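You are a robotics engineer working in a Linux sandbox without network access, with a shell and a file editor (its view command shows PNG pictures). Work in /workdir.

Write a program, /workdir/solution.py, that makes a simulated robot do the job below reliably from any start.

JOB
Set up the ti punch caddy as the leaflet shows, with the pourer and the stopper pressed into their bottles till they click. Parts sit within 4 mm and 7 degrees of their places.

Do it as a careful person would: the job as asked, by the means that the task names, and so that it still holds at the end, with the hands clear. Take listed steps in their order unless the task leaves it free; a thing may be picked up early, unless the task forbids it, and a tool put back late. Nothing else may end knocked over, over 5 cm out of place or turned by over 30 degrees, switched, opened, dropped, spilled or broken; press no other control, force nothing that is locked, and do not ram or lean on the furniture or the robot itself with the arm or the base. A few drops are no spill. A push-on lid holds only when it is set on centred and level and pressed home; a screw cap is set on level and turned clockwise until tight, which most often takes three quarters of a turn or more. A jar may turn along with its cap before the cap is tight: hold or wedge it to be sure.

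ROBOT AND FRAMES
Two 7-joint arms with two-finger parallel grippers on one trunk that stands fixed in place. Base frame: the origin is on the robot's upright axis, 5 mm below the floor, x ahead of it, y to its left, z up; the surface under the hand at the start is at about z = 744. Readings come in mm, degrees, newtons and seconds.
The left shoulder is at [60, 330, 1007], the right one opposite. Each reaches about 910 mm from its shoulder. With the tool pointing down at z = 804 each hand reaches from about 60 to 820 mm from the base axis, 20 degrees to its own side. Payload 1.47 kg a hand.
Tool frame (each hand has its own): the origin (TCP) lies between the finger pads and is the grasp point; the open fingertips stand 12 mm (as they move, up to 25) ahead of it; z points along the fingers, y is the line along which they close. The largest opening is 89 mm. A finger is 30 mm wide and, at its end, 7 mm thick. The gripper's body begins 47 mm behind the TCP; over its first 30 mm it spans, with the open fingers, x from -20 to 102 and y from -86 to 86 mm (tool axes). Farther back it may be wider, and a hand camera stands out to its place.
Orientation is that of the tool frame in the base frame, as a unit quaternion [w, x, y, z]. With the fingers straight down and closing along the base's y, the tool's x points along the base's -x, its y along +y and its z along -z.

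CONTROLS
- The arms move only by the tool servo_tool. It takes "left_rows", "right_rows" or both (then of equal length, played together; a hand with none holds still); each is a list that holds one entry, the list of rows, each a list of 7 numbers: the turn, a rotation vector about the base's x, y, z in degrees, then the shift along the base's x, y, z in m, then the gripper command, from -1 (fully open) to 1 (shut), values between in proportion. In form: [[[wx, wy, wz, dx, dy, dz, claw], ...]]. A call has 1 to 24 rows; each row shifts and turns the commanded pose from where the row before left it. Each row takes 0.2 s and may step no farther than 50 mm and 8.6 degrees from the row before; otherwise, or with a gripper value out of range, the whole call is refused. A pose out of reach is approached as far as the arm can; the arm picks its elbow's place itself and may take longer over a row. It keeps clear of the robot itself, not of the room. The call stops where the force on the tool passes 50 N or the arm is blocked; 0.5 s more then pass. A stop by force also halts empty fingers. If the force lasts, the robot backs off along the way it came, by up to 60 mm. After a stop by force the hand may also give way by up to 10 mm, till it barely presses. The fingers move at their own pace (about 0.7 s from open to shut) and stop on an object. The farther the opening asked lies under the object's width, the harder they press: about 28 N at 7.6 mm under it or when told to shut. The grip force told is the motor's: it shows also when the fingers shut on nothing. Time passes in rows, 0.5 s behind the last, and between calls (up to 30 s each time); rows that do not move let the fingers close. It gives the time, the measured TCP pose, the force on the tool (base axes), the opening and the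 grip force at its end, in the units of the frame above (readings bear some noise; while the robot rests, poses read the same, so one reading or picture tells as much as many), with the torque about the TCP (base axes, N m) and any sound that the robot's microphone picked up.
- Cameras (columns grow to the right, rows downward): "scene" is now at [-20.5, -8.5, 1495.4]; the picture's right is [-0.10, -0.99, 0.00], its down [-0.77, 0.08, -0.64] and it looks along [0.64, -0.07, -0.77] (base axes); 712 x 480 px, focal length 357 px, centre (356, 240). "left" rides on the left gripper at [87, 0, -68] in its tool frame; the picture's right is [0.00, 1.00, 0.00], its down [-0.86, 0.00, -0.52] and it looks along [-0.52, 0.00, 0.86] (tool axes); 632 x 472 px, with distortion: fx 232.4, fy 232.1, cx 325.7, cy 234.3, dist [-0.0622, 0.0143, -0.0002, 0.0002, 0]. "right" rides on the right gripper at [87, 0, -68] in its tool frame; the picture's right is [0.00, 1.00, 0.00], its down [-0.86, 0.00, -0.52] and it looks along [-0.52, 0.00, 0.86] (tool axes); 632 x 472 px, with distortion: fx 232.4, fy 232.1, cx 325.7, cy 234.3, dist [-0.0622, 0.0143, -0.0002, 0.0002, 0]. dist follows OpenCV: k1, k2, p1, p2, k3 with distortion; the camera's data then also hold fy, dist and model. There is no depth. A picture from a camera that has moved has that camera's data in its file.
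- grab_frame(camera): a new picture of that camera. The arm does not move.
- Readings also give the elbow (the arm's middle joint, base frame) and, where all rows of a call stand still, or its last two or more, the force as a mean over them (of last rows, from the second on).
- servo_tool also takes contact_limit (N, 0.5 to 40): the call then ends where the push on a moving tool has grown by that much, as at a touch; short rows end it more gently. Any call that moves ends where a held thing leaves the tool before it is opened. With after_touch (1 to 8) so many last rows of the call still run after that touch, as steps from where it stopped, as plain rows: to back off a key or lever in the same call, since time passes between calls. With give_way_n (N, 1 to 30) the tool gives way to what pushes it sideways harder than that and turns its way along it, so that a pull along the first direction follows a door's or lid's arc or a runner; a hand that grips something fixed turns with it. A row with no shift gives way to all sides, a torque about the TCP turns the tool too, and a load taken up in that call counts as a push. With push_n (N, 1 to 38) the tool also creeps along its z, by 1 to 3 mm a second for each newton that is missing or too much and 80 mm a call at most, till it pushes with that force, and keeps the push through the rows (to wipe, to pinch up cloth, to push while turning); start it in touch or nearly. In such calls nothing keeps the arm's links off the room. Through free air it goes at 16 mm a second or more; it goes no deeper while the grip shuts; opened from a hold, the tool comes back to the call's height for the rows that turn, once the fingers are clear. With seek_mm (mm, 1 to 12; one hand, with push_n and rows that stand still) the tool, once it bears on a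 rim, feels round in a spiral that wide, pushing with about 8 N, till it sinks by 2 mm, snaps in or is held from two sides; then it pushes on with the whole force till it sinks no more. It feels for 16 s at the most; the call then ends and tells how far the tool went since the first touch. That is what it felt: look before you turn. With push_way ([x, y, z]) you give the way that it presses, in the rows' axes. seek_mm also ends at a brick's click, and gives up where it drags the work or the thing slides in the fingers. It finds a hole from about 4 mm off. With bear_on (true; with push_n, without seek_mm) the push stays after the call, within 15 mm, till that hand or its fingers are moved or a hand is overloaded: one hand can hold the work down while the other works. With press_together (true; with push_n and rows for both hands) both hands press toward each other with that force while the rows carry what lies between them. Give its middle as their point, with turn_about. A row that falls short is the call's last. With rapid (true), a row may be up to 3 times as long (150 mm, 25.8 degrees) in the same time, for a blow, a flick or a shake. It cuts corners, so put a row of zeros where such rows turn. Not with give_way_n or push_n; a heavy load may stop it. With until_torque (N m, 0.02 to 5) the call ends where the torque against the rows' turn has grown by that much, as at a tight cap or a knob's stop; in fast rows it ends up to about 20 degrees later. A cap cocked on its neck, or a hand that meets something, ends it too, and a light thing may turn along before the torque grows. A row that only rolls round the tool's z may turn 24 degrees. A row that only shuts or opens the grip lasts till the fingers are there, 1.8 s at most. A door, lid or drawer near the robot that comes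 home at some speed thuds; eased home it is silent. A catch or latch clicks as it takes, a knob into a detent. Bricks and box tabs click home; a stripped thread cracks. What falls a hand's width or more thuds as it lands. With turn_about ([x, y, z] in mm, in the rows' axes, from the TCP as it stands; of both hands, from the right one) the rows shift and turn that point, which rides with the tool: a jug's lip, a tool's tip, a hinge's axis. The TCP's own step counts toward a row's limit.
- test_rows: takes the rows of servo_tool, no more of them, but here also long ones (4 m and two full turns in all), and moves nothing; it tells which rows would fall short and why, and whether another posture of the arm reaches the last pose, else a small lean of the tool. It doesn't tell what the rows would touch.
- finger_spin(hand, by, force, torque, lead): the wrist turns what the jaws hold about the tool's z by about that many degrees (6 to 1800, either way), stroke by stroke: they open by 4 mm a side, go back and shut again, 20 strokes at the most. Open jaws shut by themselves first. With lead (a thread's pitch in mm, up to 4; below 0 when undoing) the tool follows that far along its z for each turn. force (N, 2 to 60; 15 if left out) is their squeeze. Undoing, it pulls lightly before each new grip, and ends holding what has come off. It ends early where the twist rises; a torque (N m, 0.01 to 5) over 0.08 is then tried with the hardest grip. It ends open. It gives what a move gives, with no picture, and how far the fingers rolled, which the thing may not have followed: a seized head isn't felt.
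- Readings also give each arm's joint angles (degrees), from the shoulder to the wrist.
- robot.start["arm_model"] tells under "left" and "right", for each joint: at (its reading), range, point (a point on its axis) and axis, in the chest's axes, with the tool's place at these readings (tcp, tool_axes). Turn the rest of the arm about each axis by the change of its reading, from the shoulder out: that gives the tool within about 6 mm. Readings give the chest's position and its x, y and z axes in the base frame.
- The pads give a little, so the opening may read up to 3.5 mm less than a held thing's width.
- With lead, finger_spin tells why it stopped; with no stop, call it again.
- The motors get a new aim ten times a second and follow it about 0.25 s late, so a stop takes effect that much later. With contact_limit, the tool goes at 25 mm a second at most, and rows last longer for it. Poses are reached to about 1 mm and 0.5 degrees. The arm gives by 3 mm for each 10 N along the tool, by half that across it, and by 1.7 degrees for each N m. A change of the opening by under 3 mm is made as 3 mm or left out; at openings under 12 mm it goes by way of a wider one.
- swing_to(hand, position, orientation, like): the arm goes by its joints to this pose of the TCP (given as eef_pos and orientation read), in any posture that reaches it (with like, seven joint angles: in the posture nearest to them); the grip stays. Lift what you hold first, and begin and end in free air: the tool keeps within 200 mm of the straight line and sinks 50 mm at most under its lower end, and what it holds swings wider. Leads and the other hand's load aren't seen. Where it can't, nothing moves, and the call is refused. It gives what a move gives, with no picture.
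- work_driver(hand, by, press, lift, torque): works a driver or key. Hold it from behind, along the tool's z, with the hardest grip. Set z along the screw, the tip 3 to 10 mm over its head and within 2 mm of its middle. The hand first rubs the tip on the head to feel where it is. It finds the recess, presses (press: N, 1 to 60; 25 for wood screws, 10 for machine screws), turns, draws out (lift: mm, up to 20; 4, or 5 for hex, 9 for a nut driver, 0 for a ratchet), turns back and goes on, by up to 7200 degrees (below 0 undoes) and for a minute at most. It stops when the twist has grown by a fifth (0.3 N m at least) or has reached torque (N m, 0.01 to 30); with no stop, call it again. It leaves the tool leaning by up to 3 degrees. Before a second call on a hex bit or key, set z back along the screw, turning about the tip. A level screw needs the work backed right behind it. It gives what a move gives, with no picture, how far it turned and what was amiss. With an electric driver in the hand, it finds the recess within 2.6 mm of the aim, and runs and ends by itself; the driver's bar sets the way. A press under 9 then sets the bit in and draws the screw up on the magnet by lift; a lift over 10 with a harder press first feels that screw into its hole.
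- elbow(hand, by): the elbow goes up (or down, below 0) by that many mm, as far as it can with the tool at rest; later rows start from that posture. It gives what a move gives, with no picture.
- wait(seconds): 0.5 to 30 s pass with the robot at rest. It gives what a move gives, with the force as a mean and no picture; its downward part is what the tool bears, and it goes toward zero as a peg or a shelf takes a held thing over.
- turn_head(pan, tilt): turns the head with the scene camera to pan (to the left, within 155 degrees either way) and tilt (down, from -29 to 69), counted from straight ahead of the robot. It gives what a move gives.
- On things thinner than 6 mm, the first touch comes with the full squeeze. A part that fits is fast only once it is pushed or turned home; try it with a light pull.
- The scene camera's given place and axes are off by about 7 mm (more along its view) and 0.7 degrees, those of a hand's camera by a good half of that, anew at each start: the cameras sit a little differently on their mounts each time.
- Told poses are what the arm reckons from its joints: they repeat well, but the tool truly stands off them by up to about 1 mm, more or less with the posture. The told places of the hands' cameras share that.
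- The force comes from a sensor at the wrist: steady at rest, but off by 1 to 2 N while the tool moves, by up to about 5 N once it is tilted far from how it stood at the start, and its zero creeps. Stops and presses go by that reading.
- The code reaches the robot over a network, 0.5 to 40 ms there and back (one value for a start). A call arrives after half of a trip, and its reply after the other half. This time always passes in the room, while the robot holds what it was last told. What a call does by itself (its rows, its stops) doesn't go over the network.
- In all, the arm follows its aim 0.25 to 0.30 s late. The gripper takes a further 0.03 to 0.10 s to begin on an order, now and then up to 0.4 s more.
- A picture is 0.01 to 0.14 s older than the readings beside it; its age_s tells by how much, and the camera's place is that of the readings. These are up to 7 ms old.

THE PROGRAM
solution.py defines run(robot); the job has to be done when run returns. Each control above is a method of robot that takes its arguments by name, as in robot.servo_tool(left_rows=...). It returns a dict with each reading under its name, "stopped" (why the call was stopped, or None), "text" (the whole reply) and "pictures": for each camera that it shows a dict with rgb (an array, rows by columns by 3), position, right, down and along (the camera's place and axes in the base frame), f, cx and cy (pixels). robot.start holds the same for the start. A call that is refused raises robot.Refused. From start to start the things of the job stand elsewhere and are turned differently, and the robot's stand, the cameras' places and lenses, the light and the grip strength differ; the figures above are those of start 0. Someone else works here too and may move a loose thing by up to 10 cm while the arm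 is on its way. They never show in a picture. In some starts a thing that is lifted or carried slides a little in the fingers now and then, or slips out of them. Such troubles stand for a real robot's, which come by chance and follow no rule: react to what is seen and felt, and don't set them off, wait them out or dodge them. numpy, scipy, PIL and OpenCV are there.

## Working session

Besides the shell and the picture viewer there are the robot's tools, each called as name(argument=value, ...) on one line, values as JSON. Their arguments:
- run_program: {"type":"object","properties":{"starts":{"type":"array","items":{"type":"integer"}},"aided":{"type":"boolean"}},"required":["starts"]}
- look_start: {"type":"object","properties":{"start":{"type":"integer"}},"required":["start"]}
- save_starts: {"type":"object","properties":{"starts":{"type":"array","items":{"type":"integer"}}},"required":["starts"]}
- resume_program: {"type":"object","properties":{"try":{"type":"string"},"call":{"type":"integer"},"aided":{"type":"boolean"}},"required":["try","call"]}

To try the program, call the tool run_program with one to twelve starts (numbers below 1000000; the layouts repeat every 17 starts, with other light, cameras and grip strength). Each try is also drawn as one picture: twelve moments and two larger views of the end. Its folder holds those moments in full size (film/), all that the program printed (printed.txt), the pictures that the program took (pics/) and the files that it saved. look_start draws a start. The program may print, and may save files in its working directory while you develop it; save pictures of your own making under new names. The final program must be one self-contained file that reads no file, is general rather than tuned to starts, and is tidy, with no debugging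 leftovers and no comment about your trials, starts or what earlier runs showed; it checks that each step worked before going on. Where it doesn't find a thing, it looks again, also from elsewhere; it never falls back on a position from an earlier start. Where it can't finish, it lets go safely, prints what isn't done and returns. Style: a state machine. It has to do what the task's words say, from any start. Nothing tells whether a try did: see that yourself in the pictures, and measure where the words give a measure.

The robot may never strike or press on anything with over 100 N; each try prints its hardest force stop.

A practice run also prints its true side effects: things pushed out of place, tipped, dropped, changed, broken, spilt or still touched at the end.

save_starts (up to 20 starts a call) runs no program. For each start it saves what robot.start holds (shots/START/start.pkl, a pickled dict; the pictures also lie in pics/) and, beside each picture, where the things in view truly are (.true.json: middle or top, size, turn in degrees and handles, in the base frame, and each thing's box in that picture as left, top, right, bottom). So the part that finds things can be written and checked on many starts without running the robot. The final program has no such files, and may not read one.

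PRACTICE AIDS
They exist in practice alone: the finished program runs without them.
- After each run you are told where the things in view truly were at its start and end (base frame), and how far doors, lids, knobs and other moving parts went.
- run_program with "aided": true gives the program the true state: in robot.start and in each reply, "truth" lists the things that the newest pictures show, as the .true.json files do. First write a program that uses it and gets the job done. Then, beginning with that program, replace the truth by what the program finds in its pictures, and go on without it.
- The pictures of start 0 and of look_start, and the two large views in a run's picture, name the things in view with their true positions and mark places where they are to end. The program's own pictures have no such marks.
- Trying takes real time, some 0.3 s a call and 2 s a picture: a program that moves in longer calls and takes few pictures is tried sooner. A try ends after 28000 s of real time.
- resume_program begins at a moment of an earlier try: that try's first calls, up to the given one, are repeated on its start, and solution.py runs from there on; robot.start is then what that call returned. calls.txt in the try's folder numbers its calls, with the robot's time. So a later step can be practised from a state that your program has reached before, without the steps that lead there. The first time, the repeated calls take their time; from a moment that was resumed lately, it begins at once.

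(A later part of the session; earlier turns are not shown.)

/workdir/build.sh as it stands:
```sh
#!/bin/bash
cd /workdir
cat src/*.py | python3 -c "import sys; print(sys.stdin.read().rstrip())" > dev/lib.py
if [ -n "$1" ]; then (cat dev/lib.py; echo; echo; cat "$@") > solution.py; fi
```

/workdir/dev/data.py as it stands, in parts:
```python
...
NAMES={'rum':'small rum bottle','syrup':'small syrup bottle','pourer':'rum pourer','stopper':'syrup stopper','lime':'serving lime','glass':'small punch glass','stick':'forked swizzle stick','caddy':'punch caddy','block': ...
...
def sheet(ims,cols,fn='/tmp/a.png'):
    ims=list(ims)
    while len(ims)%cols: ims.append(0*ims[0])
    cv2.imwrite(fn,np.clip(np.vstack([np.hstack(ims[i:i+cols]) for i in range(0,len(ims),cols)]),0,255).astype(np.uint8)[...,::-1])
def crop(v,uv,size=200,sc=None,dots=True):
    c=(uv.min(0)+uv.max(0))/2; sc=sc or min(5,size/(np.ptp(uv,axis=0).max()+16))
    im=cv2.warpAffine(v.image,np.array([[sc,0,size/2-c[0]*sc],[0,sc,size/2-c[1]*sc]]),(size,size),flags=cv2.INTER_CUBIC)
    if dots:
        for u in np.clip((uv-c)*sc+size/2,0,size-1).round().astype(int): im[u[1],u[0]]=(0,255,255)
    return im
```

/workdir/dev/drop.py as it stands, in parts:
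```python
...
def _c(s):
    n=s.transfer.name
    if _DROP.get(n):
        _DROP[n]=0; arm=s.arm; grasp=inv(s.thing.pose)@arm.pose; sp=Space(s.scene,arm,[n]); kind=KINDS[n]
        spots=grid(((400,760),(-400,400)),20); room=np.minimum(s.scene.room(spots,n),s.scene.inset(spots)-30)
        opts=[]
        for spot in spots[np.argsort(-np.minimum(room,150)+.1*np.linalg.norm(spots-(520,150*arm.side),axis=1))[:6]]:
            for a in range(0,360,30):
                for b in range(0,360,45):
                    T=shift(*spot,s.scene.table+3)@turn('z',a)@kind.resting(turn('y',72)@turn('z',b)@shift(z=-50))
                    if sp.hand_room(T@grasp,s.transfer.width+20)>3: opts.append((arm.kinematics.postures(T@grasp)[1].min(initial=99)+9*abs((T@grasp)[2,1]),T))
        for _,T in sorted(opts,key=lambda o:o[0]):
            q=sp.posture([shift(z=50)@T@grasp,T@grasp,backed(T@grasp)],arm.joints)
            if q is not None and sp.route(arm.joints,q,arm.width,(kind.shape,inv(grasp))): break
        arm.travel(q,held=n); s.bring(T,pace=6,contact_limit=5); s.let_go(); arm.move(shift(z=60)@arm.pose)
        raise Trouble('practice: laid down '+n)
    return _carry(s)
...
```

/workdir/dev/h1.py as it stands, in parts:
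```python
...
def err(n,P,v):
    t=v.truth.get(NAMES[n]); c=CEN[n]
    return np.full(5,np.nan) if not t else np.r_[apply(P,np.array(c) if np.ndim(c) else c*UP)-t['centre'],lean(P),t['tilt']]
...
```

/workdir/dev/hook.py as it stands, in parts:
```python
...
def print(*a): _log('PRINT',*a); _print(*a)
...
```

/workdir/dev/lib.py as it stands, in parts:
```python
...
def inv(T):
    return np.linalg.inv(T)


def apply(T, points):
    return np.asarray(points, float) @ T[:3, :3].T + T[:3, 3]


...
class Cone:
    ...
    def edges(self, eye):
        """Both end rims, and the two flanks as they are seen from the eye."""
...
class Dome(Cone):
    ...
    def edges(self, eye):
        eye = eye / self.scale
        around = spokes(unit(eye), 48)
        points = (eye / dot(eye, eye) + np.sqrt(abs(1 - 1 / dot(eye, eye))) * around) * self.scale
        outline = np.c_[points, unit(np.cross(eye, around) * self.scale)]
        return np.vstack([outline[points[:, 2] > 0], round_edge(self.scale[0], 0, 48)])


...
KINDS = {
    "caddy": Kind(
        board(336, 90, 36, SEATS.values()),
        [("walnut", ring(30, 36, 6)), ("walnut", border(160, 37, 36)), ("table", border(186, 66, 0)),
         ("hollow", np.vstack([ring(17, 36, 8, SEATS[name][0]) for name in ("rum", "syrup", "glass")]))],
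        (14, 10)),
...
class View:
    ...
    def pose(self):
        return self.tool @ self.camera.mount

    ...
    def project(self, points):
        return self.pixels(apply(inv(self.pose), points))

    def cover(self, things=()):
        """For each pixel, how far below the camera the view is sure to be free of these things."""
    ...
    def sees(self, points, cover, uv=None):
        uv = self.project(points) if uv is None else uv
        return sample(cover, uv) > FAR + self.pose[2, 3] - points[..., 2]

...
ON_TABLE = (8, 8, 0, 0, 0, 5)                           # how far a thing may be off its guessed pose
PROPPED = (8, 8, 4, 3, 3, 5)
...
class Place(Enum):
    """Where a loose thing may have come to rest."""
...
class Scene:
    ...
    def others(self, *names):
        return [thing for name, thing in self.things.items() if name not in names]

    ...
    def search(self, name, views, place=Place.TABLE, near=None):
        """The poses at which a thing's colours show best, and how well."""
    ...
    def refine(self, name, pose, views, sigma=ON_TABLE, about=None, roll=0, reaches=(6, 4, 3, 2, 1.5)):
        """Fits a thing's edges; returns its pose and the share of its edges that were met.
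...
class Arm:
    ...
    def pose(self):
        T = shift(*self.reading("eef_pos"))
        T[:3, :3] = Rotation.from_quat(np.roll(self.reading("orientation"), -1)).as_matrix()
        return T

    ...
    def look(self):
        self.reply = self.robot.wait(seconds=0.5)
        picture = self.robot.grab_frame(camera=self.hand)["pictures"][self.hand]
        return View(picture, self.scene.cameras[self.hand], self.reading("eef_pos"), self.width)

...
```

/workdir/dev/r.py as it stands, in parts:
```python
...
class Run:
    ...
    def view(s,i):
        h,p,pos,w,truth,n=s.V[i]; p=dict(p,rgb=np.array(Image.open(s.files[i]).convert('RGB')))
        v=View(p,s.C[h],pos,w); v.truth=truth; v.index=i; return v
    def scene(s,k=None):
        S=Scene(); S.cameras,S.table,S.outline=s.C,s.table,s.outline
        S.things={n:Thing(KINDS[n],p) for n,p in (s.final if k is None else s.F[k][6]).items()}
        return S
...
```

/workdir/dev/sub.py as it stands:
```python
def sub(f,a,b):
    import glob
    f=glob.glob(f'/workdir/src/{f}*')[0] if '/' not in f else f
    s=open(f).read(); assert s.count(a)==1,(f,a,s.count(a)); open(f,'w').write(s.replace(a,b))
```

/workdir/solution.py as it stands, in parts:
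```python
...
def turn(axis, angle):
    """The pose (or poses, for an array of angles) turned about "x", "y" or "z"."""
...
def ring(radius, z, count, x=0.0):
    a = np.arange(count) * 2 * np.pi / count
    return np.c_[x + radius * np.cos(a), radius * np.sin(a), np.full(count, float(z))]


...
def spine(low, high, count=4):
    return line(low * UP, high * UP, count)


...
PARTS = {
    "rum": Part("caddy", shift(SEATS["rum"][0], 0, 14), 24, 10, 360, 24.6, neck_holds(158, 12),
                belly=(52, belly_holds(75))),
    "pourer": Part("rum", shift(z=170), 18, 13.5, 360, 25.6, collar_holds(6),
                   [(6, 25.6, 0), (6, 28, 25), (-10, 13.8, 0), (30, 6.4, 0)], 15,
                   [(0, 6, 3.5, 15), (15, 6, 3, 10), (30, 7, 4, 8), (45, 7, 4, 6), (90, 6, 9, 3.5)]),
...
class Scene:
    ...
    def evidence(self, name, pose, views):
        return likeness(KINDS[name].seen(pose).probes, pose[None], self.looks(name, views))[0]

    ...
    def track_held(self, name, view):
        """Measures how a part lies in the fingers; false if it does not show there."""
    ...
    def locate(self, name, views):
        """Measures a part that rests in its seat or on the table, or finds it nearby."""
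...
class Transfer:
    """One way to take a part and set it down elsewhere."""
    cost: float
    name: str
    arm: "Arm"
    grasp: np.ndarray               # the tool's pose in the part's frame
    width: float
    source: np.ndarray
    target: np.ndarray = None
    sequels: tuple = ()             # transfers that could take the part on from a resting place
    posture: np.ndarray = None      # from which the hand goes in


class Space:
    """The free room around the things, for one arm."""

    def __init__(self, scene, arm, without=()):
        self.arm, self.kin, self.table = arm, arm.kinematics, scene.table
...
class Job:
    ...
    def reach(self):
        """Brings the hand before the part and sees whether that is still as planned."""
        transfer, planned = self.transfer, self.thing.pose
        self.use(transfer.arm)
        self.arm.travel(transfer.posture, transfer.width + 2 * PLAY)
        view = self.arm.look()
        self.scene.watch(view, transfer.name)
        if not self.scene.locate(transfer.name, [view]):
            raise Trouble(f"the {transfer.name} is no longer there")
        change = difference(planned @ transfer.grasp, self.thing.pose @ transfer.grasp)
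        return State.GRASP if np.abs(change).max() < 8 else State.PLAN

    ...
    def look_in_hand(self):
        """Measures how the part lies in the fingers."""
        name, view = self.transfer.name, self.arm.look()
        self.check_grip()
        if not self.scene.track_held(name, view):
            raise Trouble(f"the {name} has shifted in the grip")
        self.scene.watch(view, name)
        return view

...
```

View /workdir/runs/035_start135/film.png

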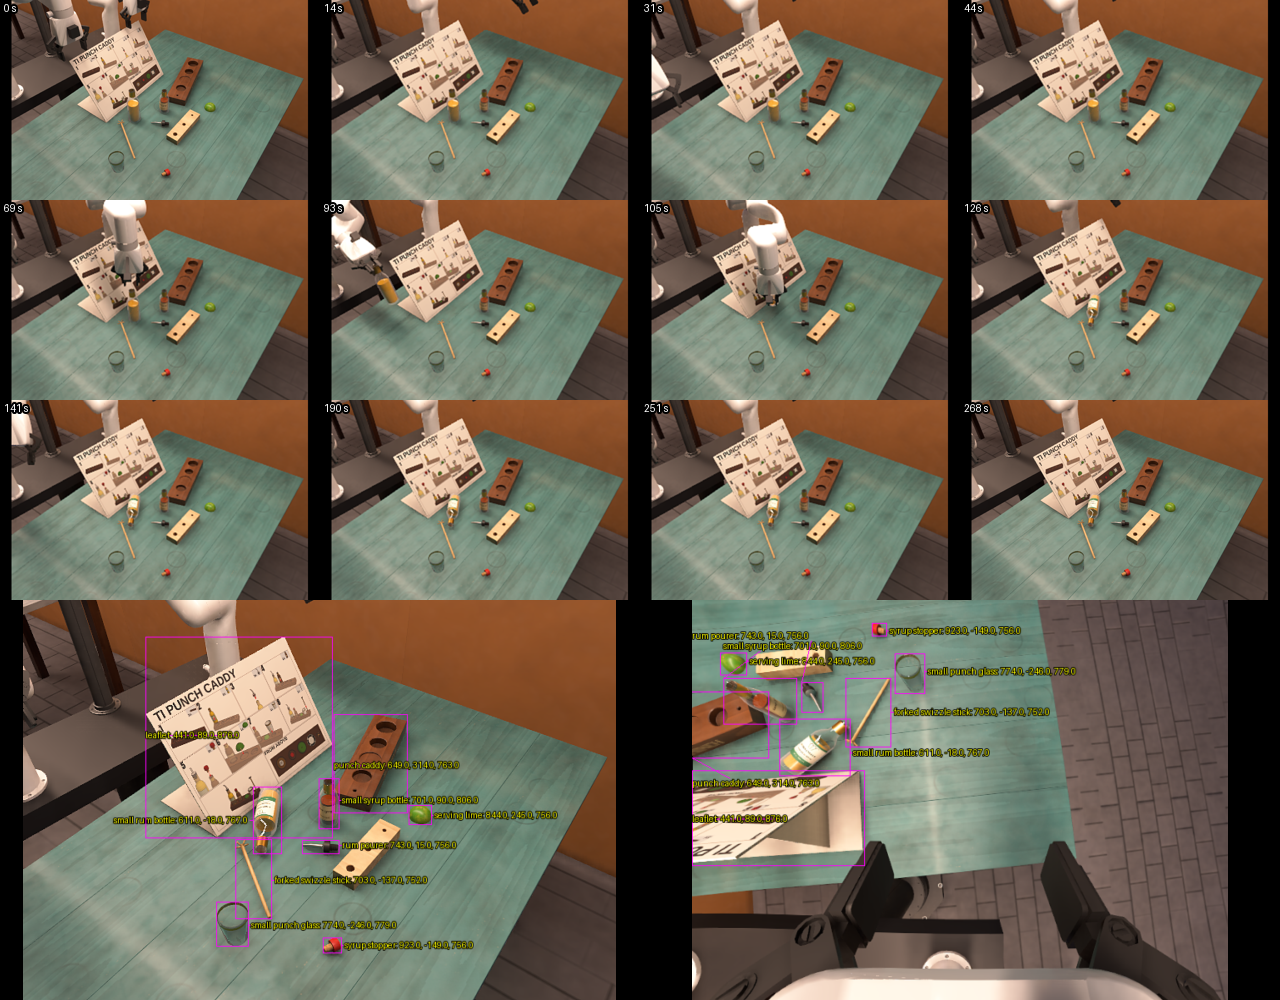

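```bash
cd /workdir/dev; cat > /tmp/e.py <<'E'
from sub import sub
sub('60','''    posture: np.ndarray = None      # from which the hand goes in
''','''    posture: np.ndarray = None      # from which the hand goes in

    @property
    def blind(self):
        """Whether it takes a bottle by the belly, where the camera is too near to measure it."""
        return bool(PARTS[self.name].belly) and self.width == PARTS[self.name].belly[0]
''')
sub('80','''        if not self.scene.locate(transfer.name, [view]):
''','''        if not (self.scene.evidence(transfer.name, planned, [view]) > 0.45 if transfer.blind
                else self.scene.locate(transfer.name, [view])):
''')
sub('80','''        if not self.scene.track_held(name, view):''','''        if not (self.transfer.blind or self.scene.track_held(name, view)):''')
sub('/workdir/dev/drop.py',"turn('y',72)","turn('y',72 if n=='glass' else 36)")
E
PYTHONPATH=. python /tmp/e.py; cd ..; ./build.sh dev/hook.py; cat dev/drop.py >> solution.py; ./L 124 . 99999 | grep -B30 'find rum True' | grep -E 'fit [0-9]* rum .*met 0.[4-9]' | cut -c1-140 | head -12;  cat dev/p3.py
```

```text
[34 41s] fit 4 rum [7 8 9] d [-1.2 5. -0. 0. -0. 0. ] met 0.91 ev 0.66 E [ 1.6 -0.4 0.7] yaw -34 tilt 0/0
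[34 41s] fit 5 rum [7 8 9] d [ 2.8 -4.6 -0. 0. -0. 0. ] met 0.91 ev 0.66 E [ 1.6 -0.4 0.7] yaw -106 tilt 0/0
[34 41s] fit 7 rum [0] d [-0.6 1.2 -0.3 -0. 0. -0. ] met 0.87 ev 0.80 E [1. 0.9 0.4] yaw -34 tilt 0/0
[34 41s] fit 8 rum [1] d [ 0.3 0.2 0.1 0.1 -0.1 0. ] met 0.83 ev 0.58 E [ 1.8 -0.3 0.7] yaw -34 tilt 0/0
[34 41s] fit 9 rum [2] d [ 0.4 -0.5 -0.1 0.1 0. 0. ] met 0.90 ev 0.53 E [ 2.1 -1. 0.6] yaw -34 tilt 0/0
[34 41s] fit 10 rum [3] d [-1.6 0.9 -0.8 -0. -0.1 -0. ] met 0.94 ev 0.31 E [-0.2 0.6 -0.1] yaw -34 tilt 0/0
[34 41s] fit 11 rum [4] d [ 0. 0.2 0.1 0. -0. -0. ] met 0.97 ev 0.43 E [ 1.6 -0.2 0.7] yaw -34 tilt 0/0
[34 41s] fit 13 rum [6] d [-0.1 0.6 -0.3 -0. 0. 0. ] met 0.90 ev 0.72 E [1.5 0.2 0.4] yaw -34 tilt 0/0
[34 41s] fit 14 rum [7] d [-0.1 0.1 -0.1 -0.1 -0. 0. ] met 0.90 ev 0.39 E [ 1.5 -0.2 0.6] yaw -34 tilt 0/0
[34 41s] fit 16 rum [9] d [ 0.4 -0.6 -0. 0.1 0.1 0. ] met 0.97 ev 0.51 E [ 2.1 -1.1 0.6] yaw -34 tilt 0/0
[84 117s] fit 50 rum [19 20 21] d [-11.2 11.3 -9.8 -12.2 1. -15.1] met 0.46 ev 0.38 E [ 157.7 -202.8 -9.4] yaw 91 tilt 83/83
[84 117s] fit 54 rum [19 20 21] d [-11.2 1.5 -10.1 -6.9 1. -8.3] met 0.50 ev 0.40 E [ 156.5 -202.9 -10.3] yaw 84 tilt 84/83
from t6 import *
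from fake import arms_for, setq
def desc(T): return f'{heading(T[:3,2]+1e-3*T[:3,0]):.0f}/{(180-lean(T))*np.sign(T[2,0]+1e-3):.0f}'
def f(s):
    S,V,T=restore(s); arms=arms_for(S); out=[]
    for n in('rum','syrup'):
        if n in T: S.things[n].pose=shift(*S.things[n].pose[:3,3])@turn('z',T[n]['yaw'])
    for n in PARTS:
        o=n[:4]+':'
        for k in range(4):
            t0=time.time(); t=plan(S,arms,n,())
            if t is None: o+=' NONE'; S.things[n].pose=S.seat(n); break
            if t.name!=n: o+=' MOVE '+t.name; S.things[t.name].pose=t.target; continue
            o+=f' {t.arm.hand[0].upper()}{t.cost:.0f}{"" if t.width==PARTS[n].width else "w"+str(t.width)} {desc(S.things[n].pose@t.grasp)}>{desc(t.target@t.grasp)}'+(f' {time.time()-t0:.0f}s' if time.time()-t0>10 else '')
            S.things[n].pose=t.target
            if S.seated(n) and abs(S.misturn(n))<2: break
            o+='(seat)' if S.seated(n) else '(table)'
        out.append(o)
    print(s,' | '.join(out),flush=True)
if __name__=='__main__':
    from multiprocessing import Pool
    Pool(2).map(f,[int(a) for a in sys.argv[1:]] or range(17),1)
```

```bash
cd /workdir/dev; cat > s3.py <<'E'
from r import *
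from h1 import err
ims=[]
for tag,a in (('035_start124',12),('035_start120',12),('035_start135',12),('034_start10',0)):
    R=Run(tag); S=R.scene(); V=[R.view(i) for i in range(a,a+10)]; S.things.pop('pourer') if a==0 else 0
    o=[]
    for pl in Place:
        for p,sc in S.search('rum',V,pl):
            if sc>.5:
                q,m=S.refine('rum',p,V,PROPPED if pl is Place.PROPPED else ON_TABLE); e=np.linalg.norm(err('rum',q,next(v for v in V if NAMES['rum'] in v.truth)))
                o.append((sc*m,f'{pl.name} {sc:.2f}*{m:.2f} e{e:.0f}',q))
    o.sort(key=lambda x:-x[0]); print(tag,[x[1] for x in o[:6]]); P=o[0][2]; n=0
    for v in V:
        e=KINDS['rum'].fallen.look.edges(apply(inv(P),v.pose[:3,3])); pts=apply(P,e[:,:3]); ok=v.sees(pts,v.cover(S.others('rum')))
        if ok.mean()>0.7 and n<4: ims.append(crop(v,v.project(pts),220)); n+=1
sheet(ims,4)
E
python s3.py
```

```text
035_start124 ['PROPPED 0.82*0.58 e117', 'PROPPED 0.84*0.50 e282', 'PROPPED 0.71*0.58 e117', 'PROPPED 0.69*0.55 e211', 'PROPPED 0.82*0.46 e283', 'PROPPED 0.84*0.41 e260']
035_start120 ['TABLE 0.95*0.72 e128', 'PROPPED 0.63*0.66 e402', 'PROPPED 0.92*0.40 e384', 'PROPPED 0.92*0.31 e287', 'PROPPED 0.90*0.30 e276', 'PROPPED 0.89*0.30 e284']
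035_start135 ['PROPPED 0.69*0.76 e311', 'PROPPED 0.83*0.61 e444', 'PROPPED 0.69*0.62 e307', 'PROPPED 0.65*0.65 e306', 'PROPPED 0.82*0.38 e443', 'PROPPED 0.83*0.35 e306']
034_start10 ['PROPPED 0.76*0.52 e118', 'PROPPED 0.78*0.49 e117', 'PROPPED 0.86*0.42 e169', 'PROPPED 0.83*0.42 e170', 'PROPPED 0.92*0.33 e172', 'PROPPED 0.79*0.38 e163']
```

View /tmp/a.png

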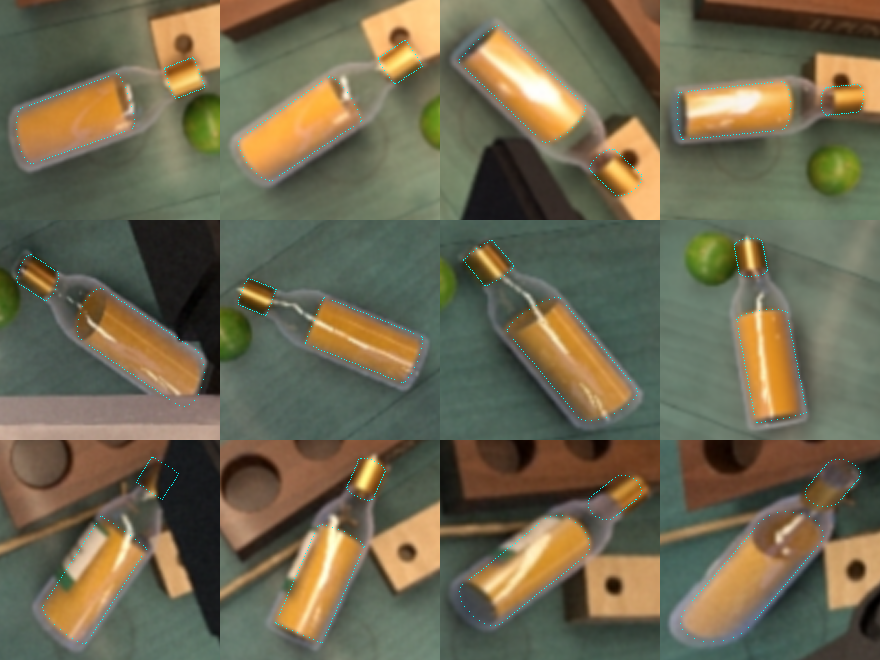

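```bash
cd /workdir/dev; cat > /tmp/e.py <<'E'
from sub import sub
sub('40','''"warm": ((0.42, 1.6), (-2.0, -0.08), (-1.2, 0.9)),''','''"warm": ((0.3, 1.6), (-2.0, 0.06), (-1.2, 0.9)),''')
sub('40','''met.sum() / max(len(met), 12)''','''met.sum() / max(len(met), 12 * min(len(tracks), 10))''')
sub('35','''    beside = [ring(r, z, 4)[1::2] for r, z in ((radius + 14, 15), (radius + 14, level), (radius, top - 10))]
''','''    beside = [("table", spine(10, neck, 5) + (0, side * (radius + 13), 0)) for side in (-1, 1)]
''')
sub('35','''         ("table", np.vstack(beside + [spine(-25, top + 18, 2)]))],''','''         ("not warm", spine(-22, top + 16, 2)), *beside],''')
E
PYTHONPATH=. python /tmp/e.py; cd ..; ./build.sh dev/hook.py; cat dev/drop.py >> solution.py; cd dev; sed -i "s/e=np.linalg.norm(err('rum',q,next(v for v in V if NAMES\['rum'\] in v.truth)))/e=np.linalg.norm(apply(q,85*UP)-next(v.truth[NAMES['rum']]['centre'] for v in V if NAMES['rum'] in v.truth))/; s/ok.mean()>0.7/ok.mean()>0.45/" s3.py; python s3.py
```

```text
035_start124 ['PROPPED 0.82*0.54 e3', 'PROPPED 0.83*0.51 e1', 'PROPPED 0.86*0.37 e148', 'PROPPED 0.80*0.37 e22', 'PROPPED 0.69*0.40 e136', 'PROPPED 0.82*0.32 e21']
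035_start120 ['TABLE 0.98*0.75 e2', 'PROPPED 0.75*0.69 e552', 'PROPPED 0.74*0.55 e491', 'PROPPED 0.95*0.34 e257', 'PROPPED 0.88*0.31 e258', 'PROPPED 0.90*0.29 e245']
035_start135 ['PROPPED 0.67*0.72 e356', 'PROPPED 0.72*0.51 e7', 'PROPPED 0.70*0.39 e362', 'PROPPED 0.73*0.35 e231', 'PROPPED 0.73*0.34 e237', 'PROPPED 0.69*0.35 e354']
034_start10 ['PROPPED 0.84*0.51 e4', 'PROPPED 0.84*0.42 e2', 'PROPPED 0.71*0.49 e271', 'PROPPED 0.78*0.41 e252', 'PROPPED 0.79*0.40 e2', 'PROPPED 0.91*0.34 e136']
```

```bash
cd /workdir && cat build.sh && ls src dev && wc -l src/*.py && ./build.sh dev/hook.py && tail -60 solution.py
```

```text
#!/bin/bash
cd /workdir
cat src/*.py | python3 -c "import sys; print(sys.stdin.read().rstrip())" > dev/lib.py
if [ -n "$1" ]; then (cat dev/lib.py; echo; echo; cat "$@") > solution.py; fi
dev:
base0.py
base1.py
c1.py
c2.py
data.py
drop.py
e1.py
e2.py
e3.py
e4.py
e5.py
e6.py
e7.py
fake.py
g1.py
g2.py
g3.py
h1.py
h2.py
hook.py
kin.py
l1.py
l2.py
l3.py
l4.py
l5.py
l6.py
l7.py
l8.py
lb1.py
lb2.py
lib.py
m1.py
m2.py
m3.py
m4.py
m5.py
m6.py
m7.py
metro.py
metro_fn.py
mkresume.py
mounts.pkl
p1.py
p2.py
p3.py
p4.py
p5.py
q1.py
q2.py
q3.py
r.py
s1.py
s2.py
s3.py
s4.py
s5.py
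s9.py
sub.py
sv.py
t1.py
t2.py
t3.py
t4.py
t5.py
t6.py
t7.py
t8.py
tr.py
x1.py
x2.py
x6.npy
x6b.npy

src:
10_base.py
20_kin.py
30_shapes.py
35_things.py
40_view.py
50_scene.py
60_plan.py
70_arm.py
80_job.py
   93 src/10_base.py
   81 src/20_kin.py
  188 src/30_shapes.py
  210 src/35_things.py
  175 src/40_view.py
  384 src/50_scene.py
  381 src/60_plan.py
  181 src/70_arm.py
  330 src/80_job.py
 2023 total

# ---- dev hooks
import pickle as _pk, time as _tm, traceback as _tb
np.set_printoptions(precision=1,suppress=True,linewidth=200)
_NAMES={'rum':'small rum bottle','syrup':'small syrup bottle','pourer':'rum pourer','stopper':'syrup stopper','lime':'serving lime','glass':'small punch glass','stick':'forked swizzle stick','caddy':'punch caddy','block':'drying block','leaflet':'leaflet'}
_CEN={'caddy':19,'block':15,'leaflet':132,'rum':85,'syrup':62.5,'lime':12,'glass':35,'stick':97,'stopper':-.5,'pourer':(-1.1,0,21.7)}
_LOG=[];_VIEWS=[];_FITS=[];_ST={'n':0,'t':0,'truth':{}}
_print=print
def _log(*a): _LOG.append(f"[{_ST['n']} {_ST['t']:.0f}s] "+' '.join(str(x) for x in a))
def print(*a): _log('PRINT',*a); _print(*a)
class _R:
    def __init__(s,r): s.r=r; s.start=r.start; s.Refused=r.Refused
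    def __getattr__(s,k):
        def f(**a):
            _ST['n']+=1
            try: o=getattr(s.r,k)(**a)
            except s.Refused as e: _log('REFUSED',e,np.array(a.get('like')),np.array(a.get('position'))); raise
            _ST['t']=o.get('time',_ST['t'])
            if k=='grab_frame':
                _ST['truth']={t['name']:t for t in o.get('truth') or []}; _ST['pic']=o['pictures'][a['camera']]; return o
            if k=='test_rows': _log('   test',o['text'][:150].replace('\n',' ')); return o
            if k=='wait' and 'heard' not in o: return o
            h=a.get('hand') or ('left' if 'left_rows' in a else 'right')
            d=np.sum(a[h+'_rows'][0],0)[3:6]*1000 if k=='servo_tool' else np.abs(np.subtract(a['like'],o[h+'_joint angles'])).max().round() if k=='swing_to' else ''
            _log('   ',k[:5],h[0],d,{x:y for x,y in a.items() if x in('contact_limit','seek_mm')} or '','p',o[h+'_eef_pos'],'f',o[h+'_ft_force'],'w',o[h+'_gripper_width'],'g',round(o[h+'_gripper_force']),o['stopped'] or '',*(f'{x}={o[x]}' for x in o if x=='heard' or 'went' in x))
            return o
        return f
def _wrap(c,n,post=None,pre=None):
    g=getattr(c,n)
    def f(s,*a,**k):
        if pre: pre(s,*a,**k)
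        o=g(s,*a,**k)
        if post: post(s,o,*a,**k)
        return o
    setattr(c,n,f)
def _look(s,v):
    v.index=len(_VIEWS); v.truth=_ST['truth']; p=dict(_ST['pic']); p['rgb']=None
    _VIEWS.append((s.hand,p,s.reading('eef_pos'),s.width,v.truth,_ST['n']))
_wrap(Arm,'look',_look)
def _err(n,P,T):
    t=T.get(_NAMES[n]); c=_CEN[n]
    if not t: return ''
    return f"TRUE-err {apply(P,np.array(c) if np.ndim(c) else c*UP)-t['centre']} yaw {wrap(heading(P[:,0])-t['yaw']):.0f} tilt {lean(P):.0f}/{t['tilt']}"
def _ref(s,o,name,pose,views,*a,**k):
    _log('  fit',len(_FITS),name,[v.index for v in views][-3:],'d',difference(pose,o[0]),f'met {o[1]:.2f} ev {s.evidence(name,o[0],views):.2f}',_err(name,o[0],views[-1].truth))
    _FITS.append((name,pose,[v.index for v in views],a,k,o,{n:t.pose for n,t in s.things.items()}))
_wrap(Scene,'refine',_ref)
_wrap(Scene,'find',lambda s,o,n,*a,**k:_log('  find',n,o,k))
_wrap(Scene,'read_label',lambda s,o,n,v:KINDS[n].label and _log('  label',n,o,f'misturn {s.misturn(n):.1f}',_err(n,s.things[n].pose,v[-1].truth)))
def _desc(T): return f'{heading(T[:3,2]+1e-3*T[:3,0]):.0f}/{(180-lean(T))*np.sign(T[2,0]+1e-3):.0f}'
for _s in State:
    if _s is not State.DONE: _wrap(Job,_s.name.lower(),pre=lambda s,_s=_s:_log(_s.name,s.name))
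_wrap(Job,'plan',lambda s,o:s.transfer and _log('  plan',s.transfer.name,s.transfer.arm.hand,f'cost {s.transfer.cost:.1f} w {s.transfer.width}',_desc(s.thing.pose@s.transfer.grasp),'>',_desc(s.transfer.target@s.transfer.grasp),s.thing.pose[:3,3],s.transfer.target[:3,3]))
def run(robot):
    job=Job(_R(robot)); t0=_tm.process_time()
    try: job.run()
    except Exception: print(_tb.format_exc())
    print(f"time {_ST['t']:.0f} calls {_ST['n']} pics {len(_VIEWS)} cpu {_tm.process_time()-t0:.0f}")
    open('log.txt','w').write('\n'.join(_LOG)+'\n')
    _pk.dump((_VIEWS,_FITS,{h:c.mount for h,c in job.scene.cameras.items()},job.scene.table,job.scene.outline,{n:t.pose for n,t in job.scene.things.items()},[a.reply for a in job.arms]),open('log.pkl','wb'))
```

```bash
cd /workdir && cat src/80_job.py
```

```text
# ----------------------------------------------------------------- the job

LOOKOUTS = ([(660, 430, 10, 40), (730, 130, -17, 45), (470, 120, -28, 35), (430, 330, 50, 35)],
            [(560, 520, 20, 30), (760, 280, 0, 50), (620, 40, -25, 35), (380, 200, -15, 15)],
            [(640, 330, 60, 40), (560, 200, -55, 30), (340, 450, 35, 25)])
MOST_TROUBLES = 16
MOST_PUSH = 44      # N
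MOST_LAG = 27       # mm by which a pressing tool may stay behind its aim and not count as blocked


def probing_pattern():
    """Offsets at which to feel for a seat: a little across the pads (x), and farther along them (y)."""
    spots = [(1.8 * i, 2.1 * (j + i % 2 / 2), 0) for i in range(-2, 3) for j in range(-5, 6)]
    return sorted((s for s in spots if np.hypot(2.6 * s[0], s[1]) < 11), key=lambda s: np.hypot(1.5 * s[0], s[1]))


class State(Enum):
    RISE = auto()
    SURVEY = auto()
    CHOOSE = auto()
    PLAN = auto()
    REACH = auto()
    GRASP = auto()
    ADJUST = auto()
    LIFT = auto()
    CARRY = auto()
    LAY = auto()
    INSERT = auto()
    RELEASE = auto()
    INSPECT = auto()
    PRESS = auto()
    RECOVER = auto()
    FINISH = auto()
    DONE = auto()


class Job:
    """The state machine. Each state is the method of its name, and returns the next state."""

    def __init__(self, robot):
        self.robot, self.scene, self.state = robot, Scene(), State.RISE
        self.arms = [Arm(robot, hand, self.scene) for hand in HANDS]
        self.arms[0].other, self.arms[1].other = self.arms[::-1]
        self.arm, self.name, self.transfer = self.arms[0], None, None
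        self.way_back = None            # the posture over the spot from which the held part came
        self.calibrated = False
        self.placed, self.pressed = {}, {}      # by part, any doubt that is left about that step
        self.spurned = []               # tool poses at which a grasp has failed
        self.visits, self.failures = Counter(), Counter()

    def run(self):
        while self.state is not State.DONE and self.failures.total() < MOST_TROUBLES + 4:
            self.visits[self.state, self.name] += 1
            try:
                self.state = getattr(self, self.state.name.lower())()
            except (Trouble, self.robot.Refused) as trouble:
                print(f"{self.state.name.lower()}: {trouble}")
                self.failures[self.state, self.name] += 1
                self.state = State.RECOVER
        lacking = [doubt for done in (self.placed, self.pressed) for doubt in done.values() if doubt]
        lacking += [f"the {name} is not set" for name in self.undone]
        print(f"Not done: {'; '.join(lacking)}." if lacking else "The caddy is set up.")

    @property
    def undone(self):
        return [name for name, part in PARTS.items()
                if name not in self.placed or (part.cap and name not in self.pressed)]

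    @property
    def failed(self):
        """How often the present state has gone wrong for the present part."""
        return self.failures[self.state, self.name]

    @property
    def thing(self):
        return self.scene.things[self.transfer.name]

    def use(self, arm):
        arm.other.park()
        self.arm = arm

    def accept(self, done, doubt=None):
        """Ticks off the present part among those placed or those pressed."""
        done[self.name] = doubt
        return State.CHOOSE

    def rise(self):
        """Takes both hands up and out to the sides, the outer one first."""
        for arm in sorted(self.arms, key=lambda arm: -arm.side * arm.pose[1, 3]):
            high = shift(z=HIGH - arm.pose[2, 3]) @ arm.pose
            arm.move(high, shift(y=arm.side * PARK[1] - high[1, 3]) @ high, pace=35)
        for arm in self.arms:
            arm.assume(arm.parked)
        return State.SURVEY

    def survey(self):
        """Looks over the table, from more places if something is missing."""
        scene, views = self.scene, []
        for lookouts, merit in zip(LOOKOUTS, MERITS):
            for arm in (self.arm, self.arm.other):
                self.use(arm)
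                for lookout in (*lookouts, PARK):
                    arm.travel(arm.lookout(*lookout))
                    arm.jaws(OPEN)
                    views.append(arm.look())
            self.calibrated = self.calibrated or scene.orient(views)
            missing = [name for name in KINDS if not (self.calibrated and scene.account_for(name, views, merit))]
            for name in PARTS:
                if name in missing or not scene.seated(name):
                    self.placed.pop(name, None)
                if not scene.seated(name):
                    self.pressed.pop(name, None)
            lost = [name for name in missing if not scene.seated(name)]
            if not lost:
                return State.CHOOSE
        print(f"Not found: {', '.join(lost)}.")
        return State.FINISH

    def choose(self):
        """Turns to the leaflet's next step; after the last, has everything looked over once more."""
        if not self.undone:
            reviewed, self.name = self.name is None or self.visits[State.SURVEY, None] > 1, None
            return State.FINISH if reviewed else State.SURVEY
        self.name = self.undone[0]
        if self.name in self.placed:
            return State.PRESS
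        return State.INSPECT if self.scene.seated(self.name) else State.PLAN

    def plan(self):
        name, seated = self.name, self.scene.seated(self.name)
        spent = self.visits[State.PLAN, name] > (40 if seated else 25) or self.visits[State.ADJUST, name] > 6
        transfer = None if spent else plan(self.scene, self.arms, name, self.spurned)
        if transfer:
            self.transfer = transfer
            return State.REACH
        if seated:
            return self.accept(self.placed, f"the {name} may be turned or lean in its seat")
        if self.failed < 2:
            raise Trouble(f"no way found to set the {name}")
        return State.FINISH

    def reach(self):
        """Brings the hand before the part and sees whether that is still as planned."""
        transfer, planned = self.transfer, self.thing.pose
        self.use(transfer.arm)
        self.arm.travel(transfer.posture, transfer.width + 2 * PLAY)
        view = self.arm.look()
        self.scene.watch(view, transfer.name)
        if not (self.scene.evidence(transfer.name, planned, [view]) > 0.45 if transfer.blind
                else self.scene.locate(transfer.name, [view])):
            raise Trouble(f"the {transfer.name} is no longer there")
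        change = difference(planned @ transfer.grasp, self.thing.pose @ transfer.grasp)
        return State.GRASP if np.abs(change).max() < 8 else State.PLAN

    def grasp(self):
        arm, transfer = self.arm, self.transfer
        take, space = self.thing.pose @ transfer.grasp, Space(self.scene, arm, [transfer.name])
        arm.jaws(space.opening(take, transfer.width))
        self.spurned.append(take)
        if not (arm.move(backed(take, 35)) and arm.move(take, pace=4, contact_limit=4)):
            arm.move(backed(take))
            raise Trouble(f"the fingers met something on the way to the {transfer.name}")
        arm.grip(transfer.width, PARTS[transfer.name].soft)
        if not arm.gripping or abs(arm.width - transfer.width) > min(3 + transfer.width / 6, 9):
            self.let_go()
            raise Trouble(f"the fingers missed the {transfer.name}")
        self.spurned.pop()
        if self.scene.seated(transfer.name):
            return State.ADJUST
        along_pads = difference(np.eye(4), inv(arm.pose) @ take) * (1, 0, 1, 0, 1, 0)
        self.thing.pose = arm.pose @ nudged(np.eye(4), along_pads) @ inv(transfer.grasp)
        return State.LIFT

    def check_grip(self):
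        if not self.arm.gripping:
            raise Trouble(f"the {self.transfer.name} has left the grip")

    def bring(self, *poses, **options):
        """Moves the held part straight through the poses; false if something stopped it."""
        grasp = inv(self.thing.pose) @ self.arm.pose
        arrived = self.arm.move(*(pose @ grasp for pose in poses), **options)
        self.thing.pose = self.arm.pose @ inv(grasp)
        self.check_grip()
        return arrived

    def look_in_hand(self):
        """Measures how the part lies in the fingers."""
        name, view = self.transfer.name, self.arm.look()
        self.check_grip()
        if not (self.transfer.blind or self.scene.track_held(name, view)):
            raise Trouble(f"the {name} has shifted in the grip")
        self.scene.watch(view, name)
        return view

    def let_go(self):
        arm = self.arm
        space = Space(self.scene, arm, [self.transfer.name])
        arm.jaws(space.opening(arm.pose, max(self.transfer.width, arm.width)))
        arm.move(backed(arm.pose, 15), pace=8)
        arm.move(backed(arm.pose, STANDOFF - 15))
        self.way_back = None

    def adjust(self):
        """Turns and straightens a seated part where it stands."""
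        poses = righting(PARTS[self.name], self.thing.pose, self.transfer.target)
        self.bring(*(shift(z=1.5) @ pose for pose in poses), poses[-1])
        return State.RELEASE

    def lift(self):
        if not self.bring(self.scene.hover(self.transfer.name, self.thing.pose), pace=8):
            raise Trouble(f"the {self.transfer.name} does not come free")
        self.way_back = self.arm.joints
        self.look_in_hand()
        return State.CARRY

    def carry(self):
        """Takes the part over its target; turned from it, if it has rolled too far in the fingers."""
        arm, name, transfer = self.arm, self.transfer.name, self.transfer
        grasp, space = inv(self.thing.pose) @ arm.pose, Space(self.scene, arm, [name])
        if not self.scene.seated(name, transfer.target):
            transfer.target = transfer.target @ turn("z", heading((transfer.grasp @ inv(grasp))[:, 0]))
        for angle in sorted(range(-45, 46, 5), key=abs):
            target = spun(transfer.target, angle)
            way = [self.scene.hover(name, target) @ grasp, target @ grasp, backed(target @ grasp)]
            posture = space.posture(way, arm.joints)
            if (posture is not None and space.hand_room(way[0], transfer.width) > 0
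                    and all(space.hand_room(T, transfer.width + PLAY) > -3 for T in way)):
                transfer.target = target
                arm.travel(posture, held=name)
                return State.INSERT if self.scene.seated(name, target) else State.LAY
        raise Trouble(f"the {name} cannot be set down with this grip")

    def lay(self):
        self.look_in_hand()
        self.bring(shift(z=6) @ self.transfer.target, pace=6)
        self.bring(shift(z=-2) @ self.transfer.target, pace=2.5, contact_limit=3)
        return State.RELEASE

    def insert(self):
        """Lines the part up over its seat and lowers it, feeling around till it goes in."""
        scene, name = self.scene, self.transfer.name
        part = PARTS[name]
        scene.track(part.base, [self.look_in_hand()], UNMOVED)
        moved = (scene.seat(name) - self.transfer.target)[:3, 3]
        target = self.transfer.target = shift(*moved) @ self.transfer.target
        if np.linalg.norm(moved) > 8:
            return State.CARRY
        for x, y, _ in apply(turn("z", heading(self.arm.pose[:, 1])), probing_pattern()):
            above, home = (shift(x, y, z) @ target for z in (part.depth + 6, 2.5 if part.cap else -2.5))
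            self.bring(above, pace=6)
            for limit in (3, 4):
                self.bring(home, pace=2.5, contact_limit=limit)
                if self.thing.pose[2, 3] - target[2, 3] < part.entered:
                    if part.shallow:
                        self.arm.feel_home()
                    return State.RELEASE
            self.bring(above, pace=6)
        raise Trouble(f"the {name} does not go in")

    def release(self):
        name = self.transfer.name
        self.let_go()
        self.scene.settle(name, self.scene.seated(name, self.transfer.target))
        if self.scene.seated(name):
            return State.INSPECT
        if not self.scene.locate(name, [self.arm.look()]):
            raise Trouble(f"the {name} did not stay where it was laid")
        return State.PLAN

    def inspect(self):
        """Measures a seated part from several sides."""
        name, scene = self.name, self.scene
        if self.failed > 1:
            return self.accept(self.placed, f"the {name} could not be measured in its seat")
        views = [self.arm.look()]
        while len(views) <= SIGHTS[name][-1] or not scene.measure(name, views):
            if len(views) > 4:
                raise Trouble(f"the {name} does not show in its seat")
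            arm, posture = viewpoint(scene, self.arms, self.arm, name, views)
            self.use(arm)
            arm.travel(posture)
            views.append(arm.look())
        if not scene.seated(name) or abs(scene.misturn(name)) > GOOD_TURN or scene.leans(name):
            return State.PLAN
        return self.accept(self.placed)

    def press(self):
        """Presses a plug down with the fingertips till it clicks."""
        name, scene = self.name, self.scene
        if self.failed > 2:
            return self.accept(self.pressed, f"the {name} was not heard to click")
        arm, posture, touch, opening = pressing(scene, self.arms, name)
        self.use(arm)
        arm.travel(posture, opening)
        before = scene.things[name].pose
        scene.track(name, [arm.look()], UNMOVED)
        touch = shift(*(scene.things[name].pose - before)[:3, 3]) @ touch
        arm.move(backed(touch, 50), shift(z=4) @ touch, pace=5, contact_limit=6)
        if arm.push_till_click():
            self.accept(self.pressed)
        arm.move(shift(z=6) @ touch, pace=8)
        arm.move(backed(touch, 60))
        if name not in self.pressed:
            raise Trouble(f"the {name} did not click")
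        if not scene.track(name, [arm.look()], UNMOVED, least=0.3):
            raise Trouble(f"the {name} has given way to the side")
        return State.CHOOSE

    def recover(self):
        """After a step that went wrong, sets down what the hand holds, if possible where it was."""
        arm, way_back, self.way_back = self.arm, self.way_back, None
        for name in (self.name, "pourer"):      # a survey would not show that these have turned
            self.placed.pop(name, None)
        if arm.gripping:
            if way_back is not None:
                arm.travel(way_back, held=self.transfer.name)
            arm.move(shift(z=self.scene.table - arm.pose[2, 3]) @ arm.pose, pace=3, contact_limit=3)
            self.let_go()
        elif self.transfer and arm.opening < self.transfer.width:
            clear = shift(z=50) @ arm.pose
            arm.move(clear) or arm.move(clear)      # a slip may still be reported during the first
        return State.SURVEY if self.failures.total() < MOST_TROUBLES else State.FINISH

    def finish(self):
        self.arm.park()
        return State.DONE


def run(robot):
    Job(robot).run()
```

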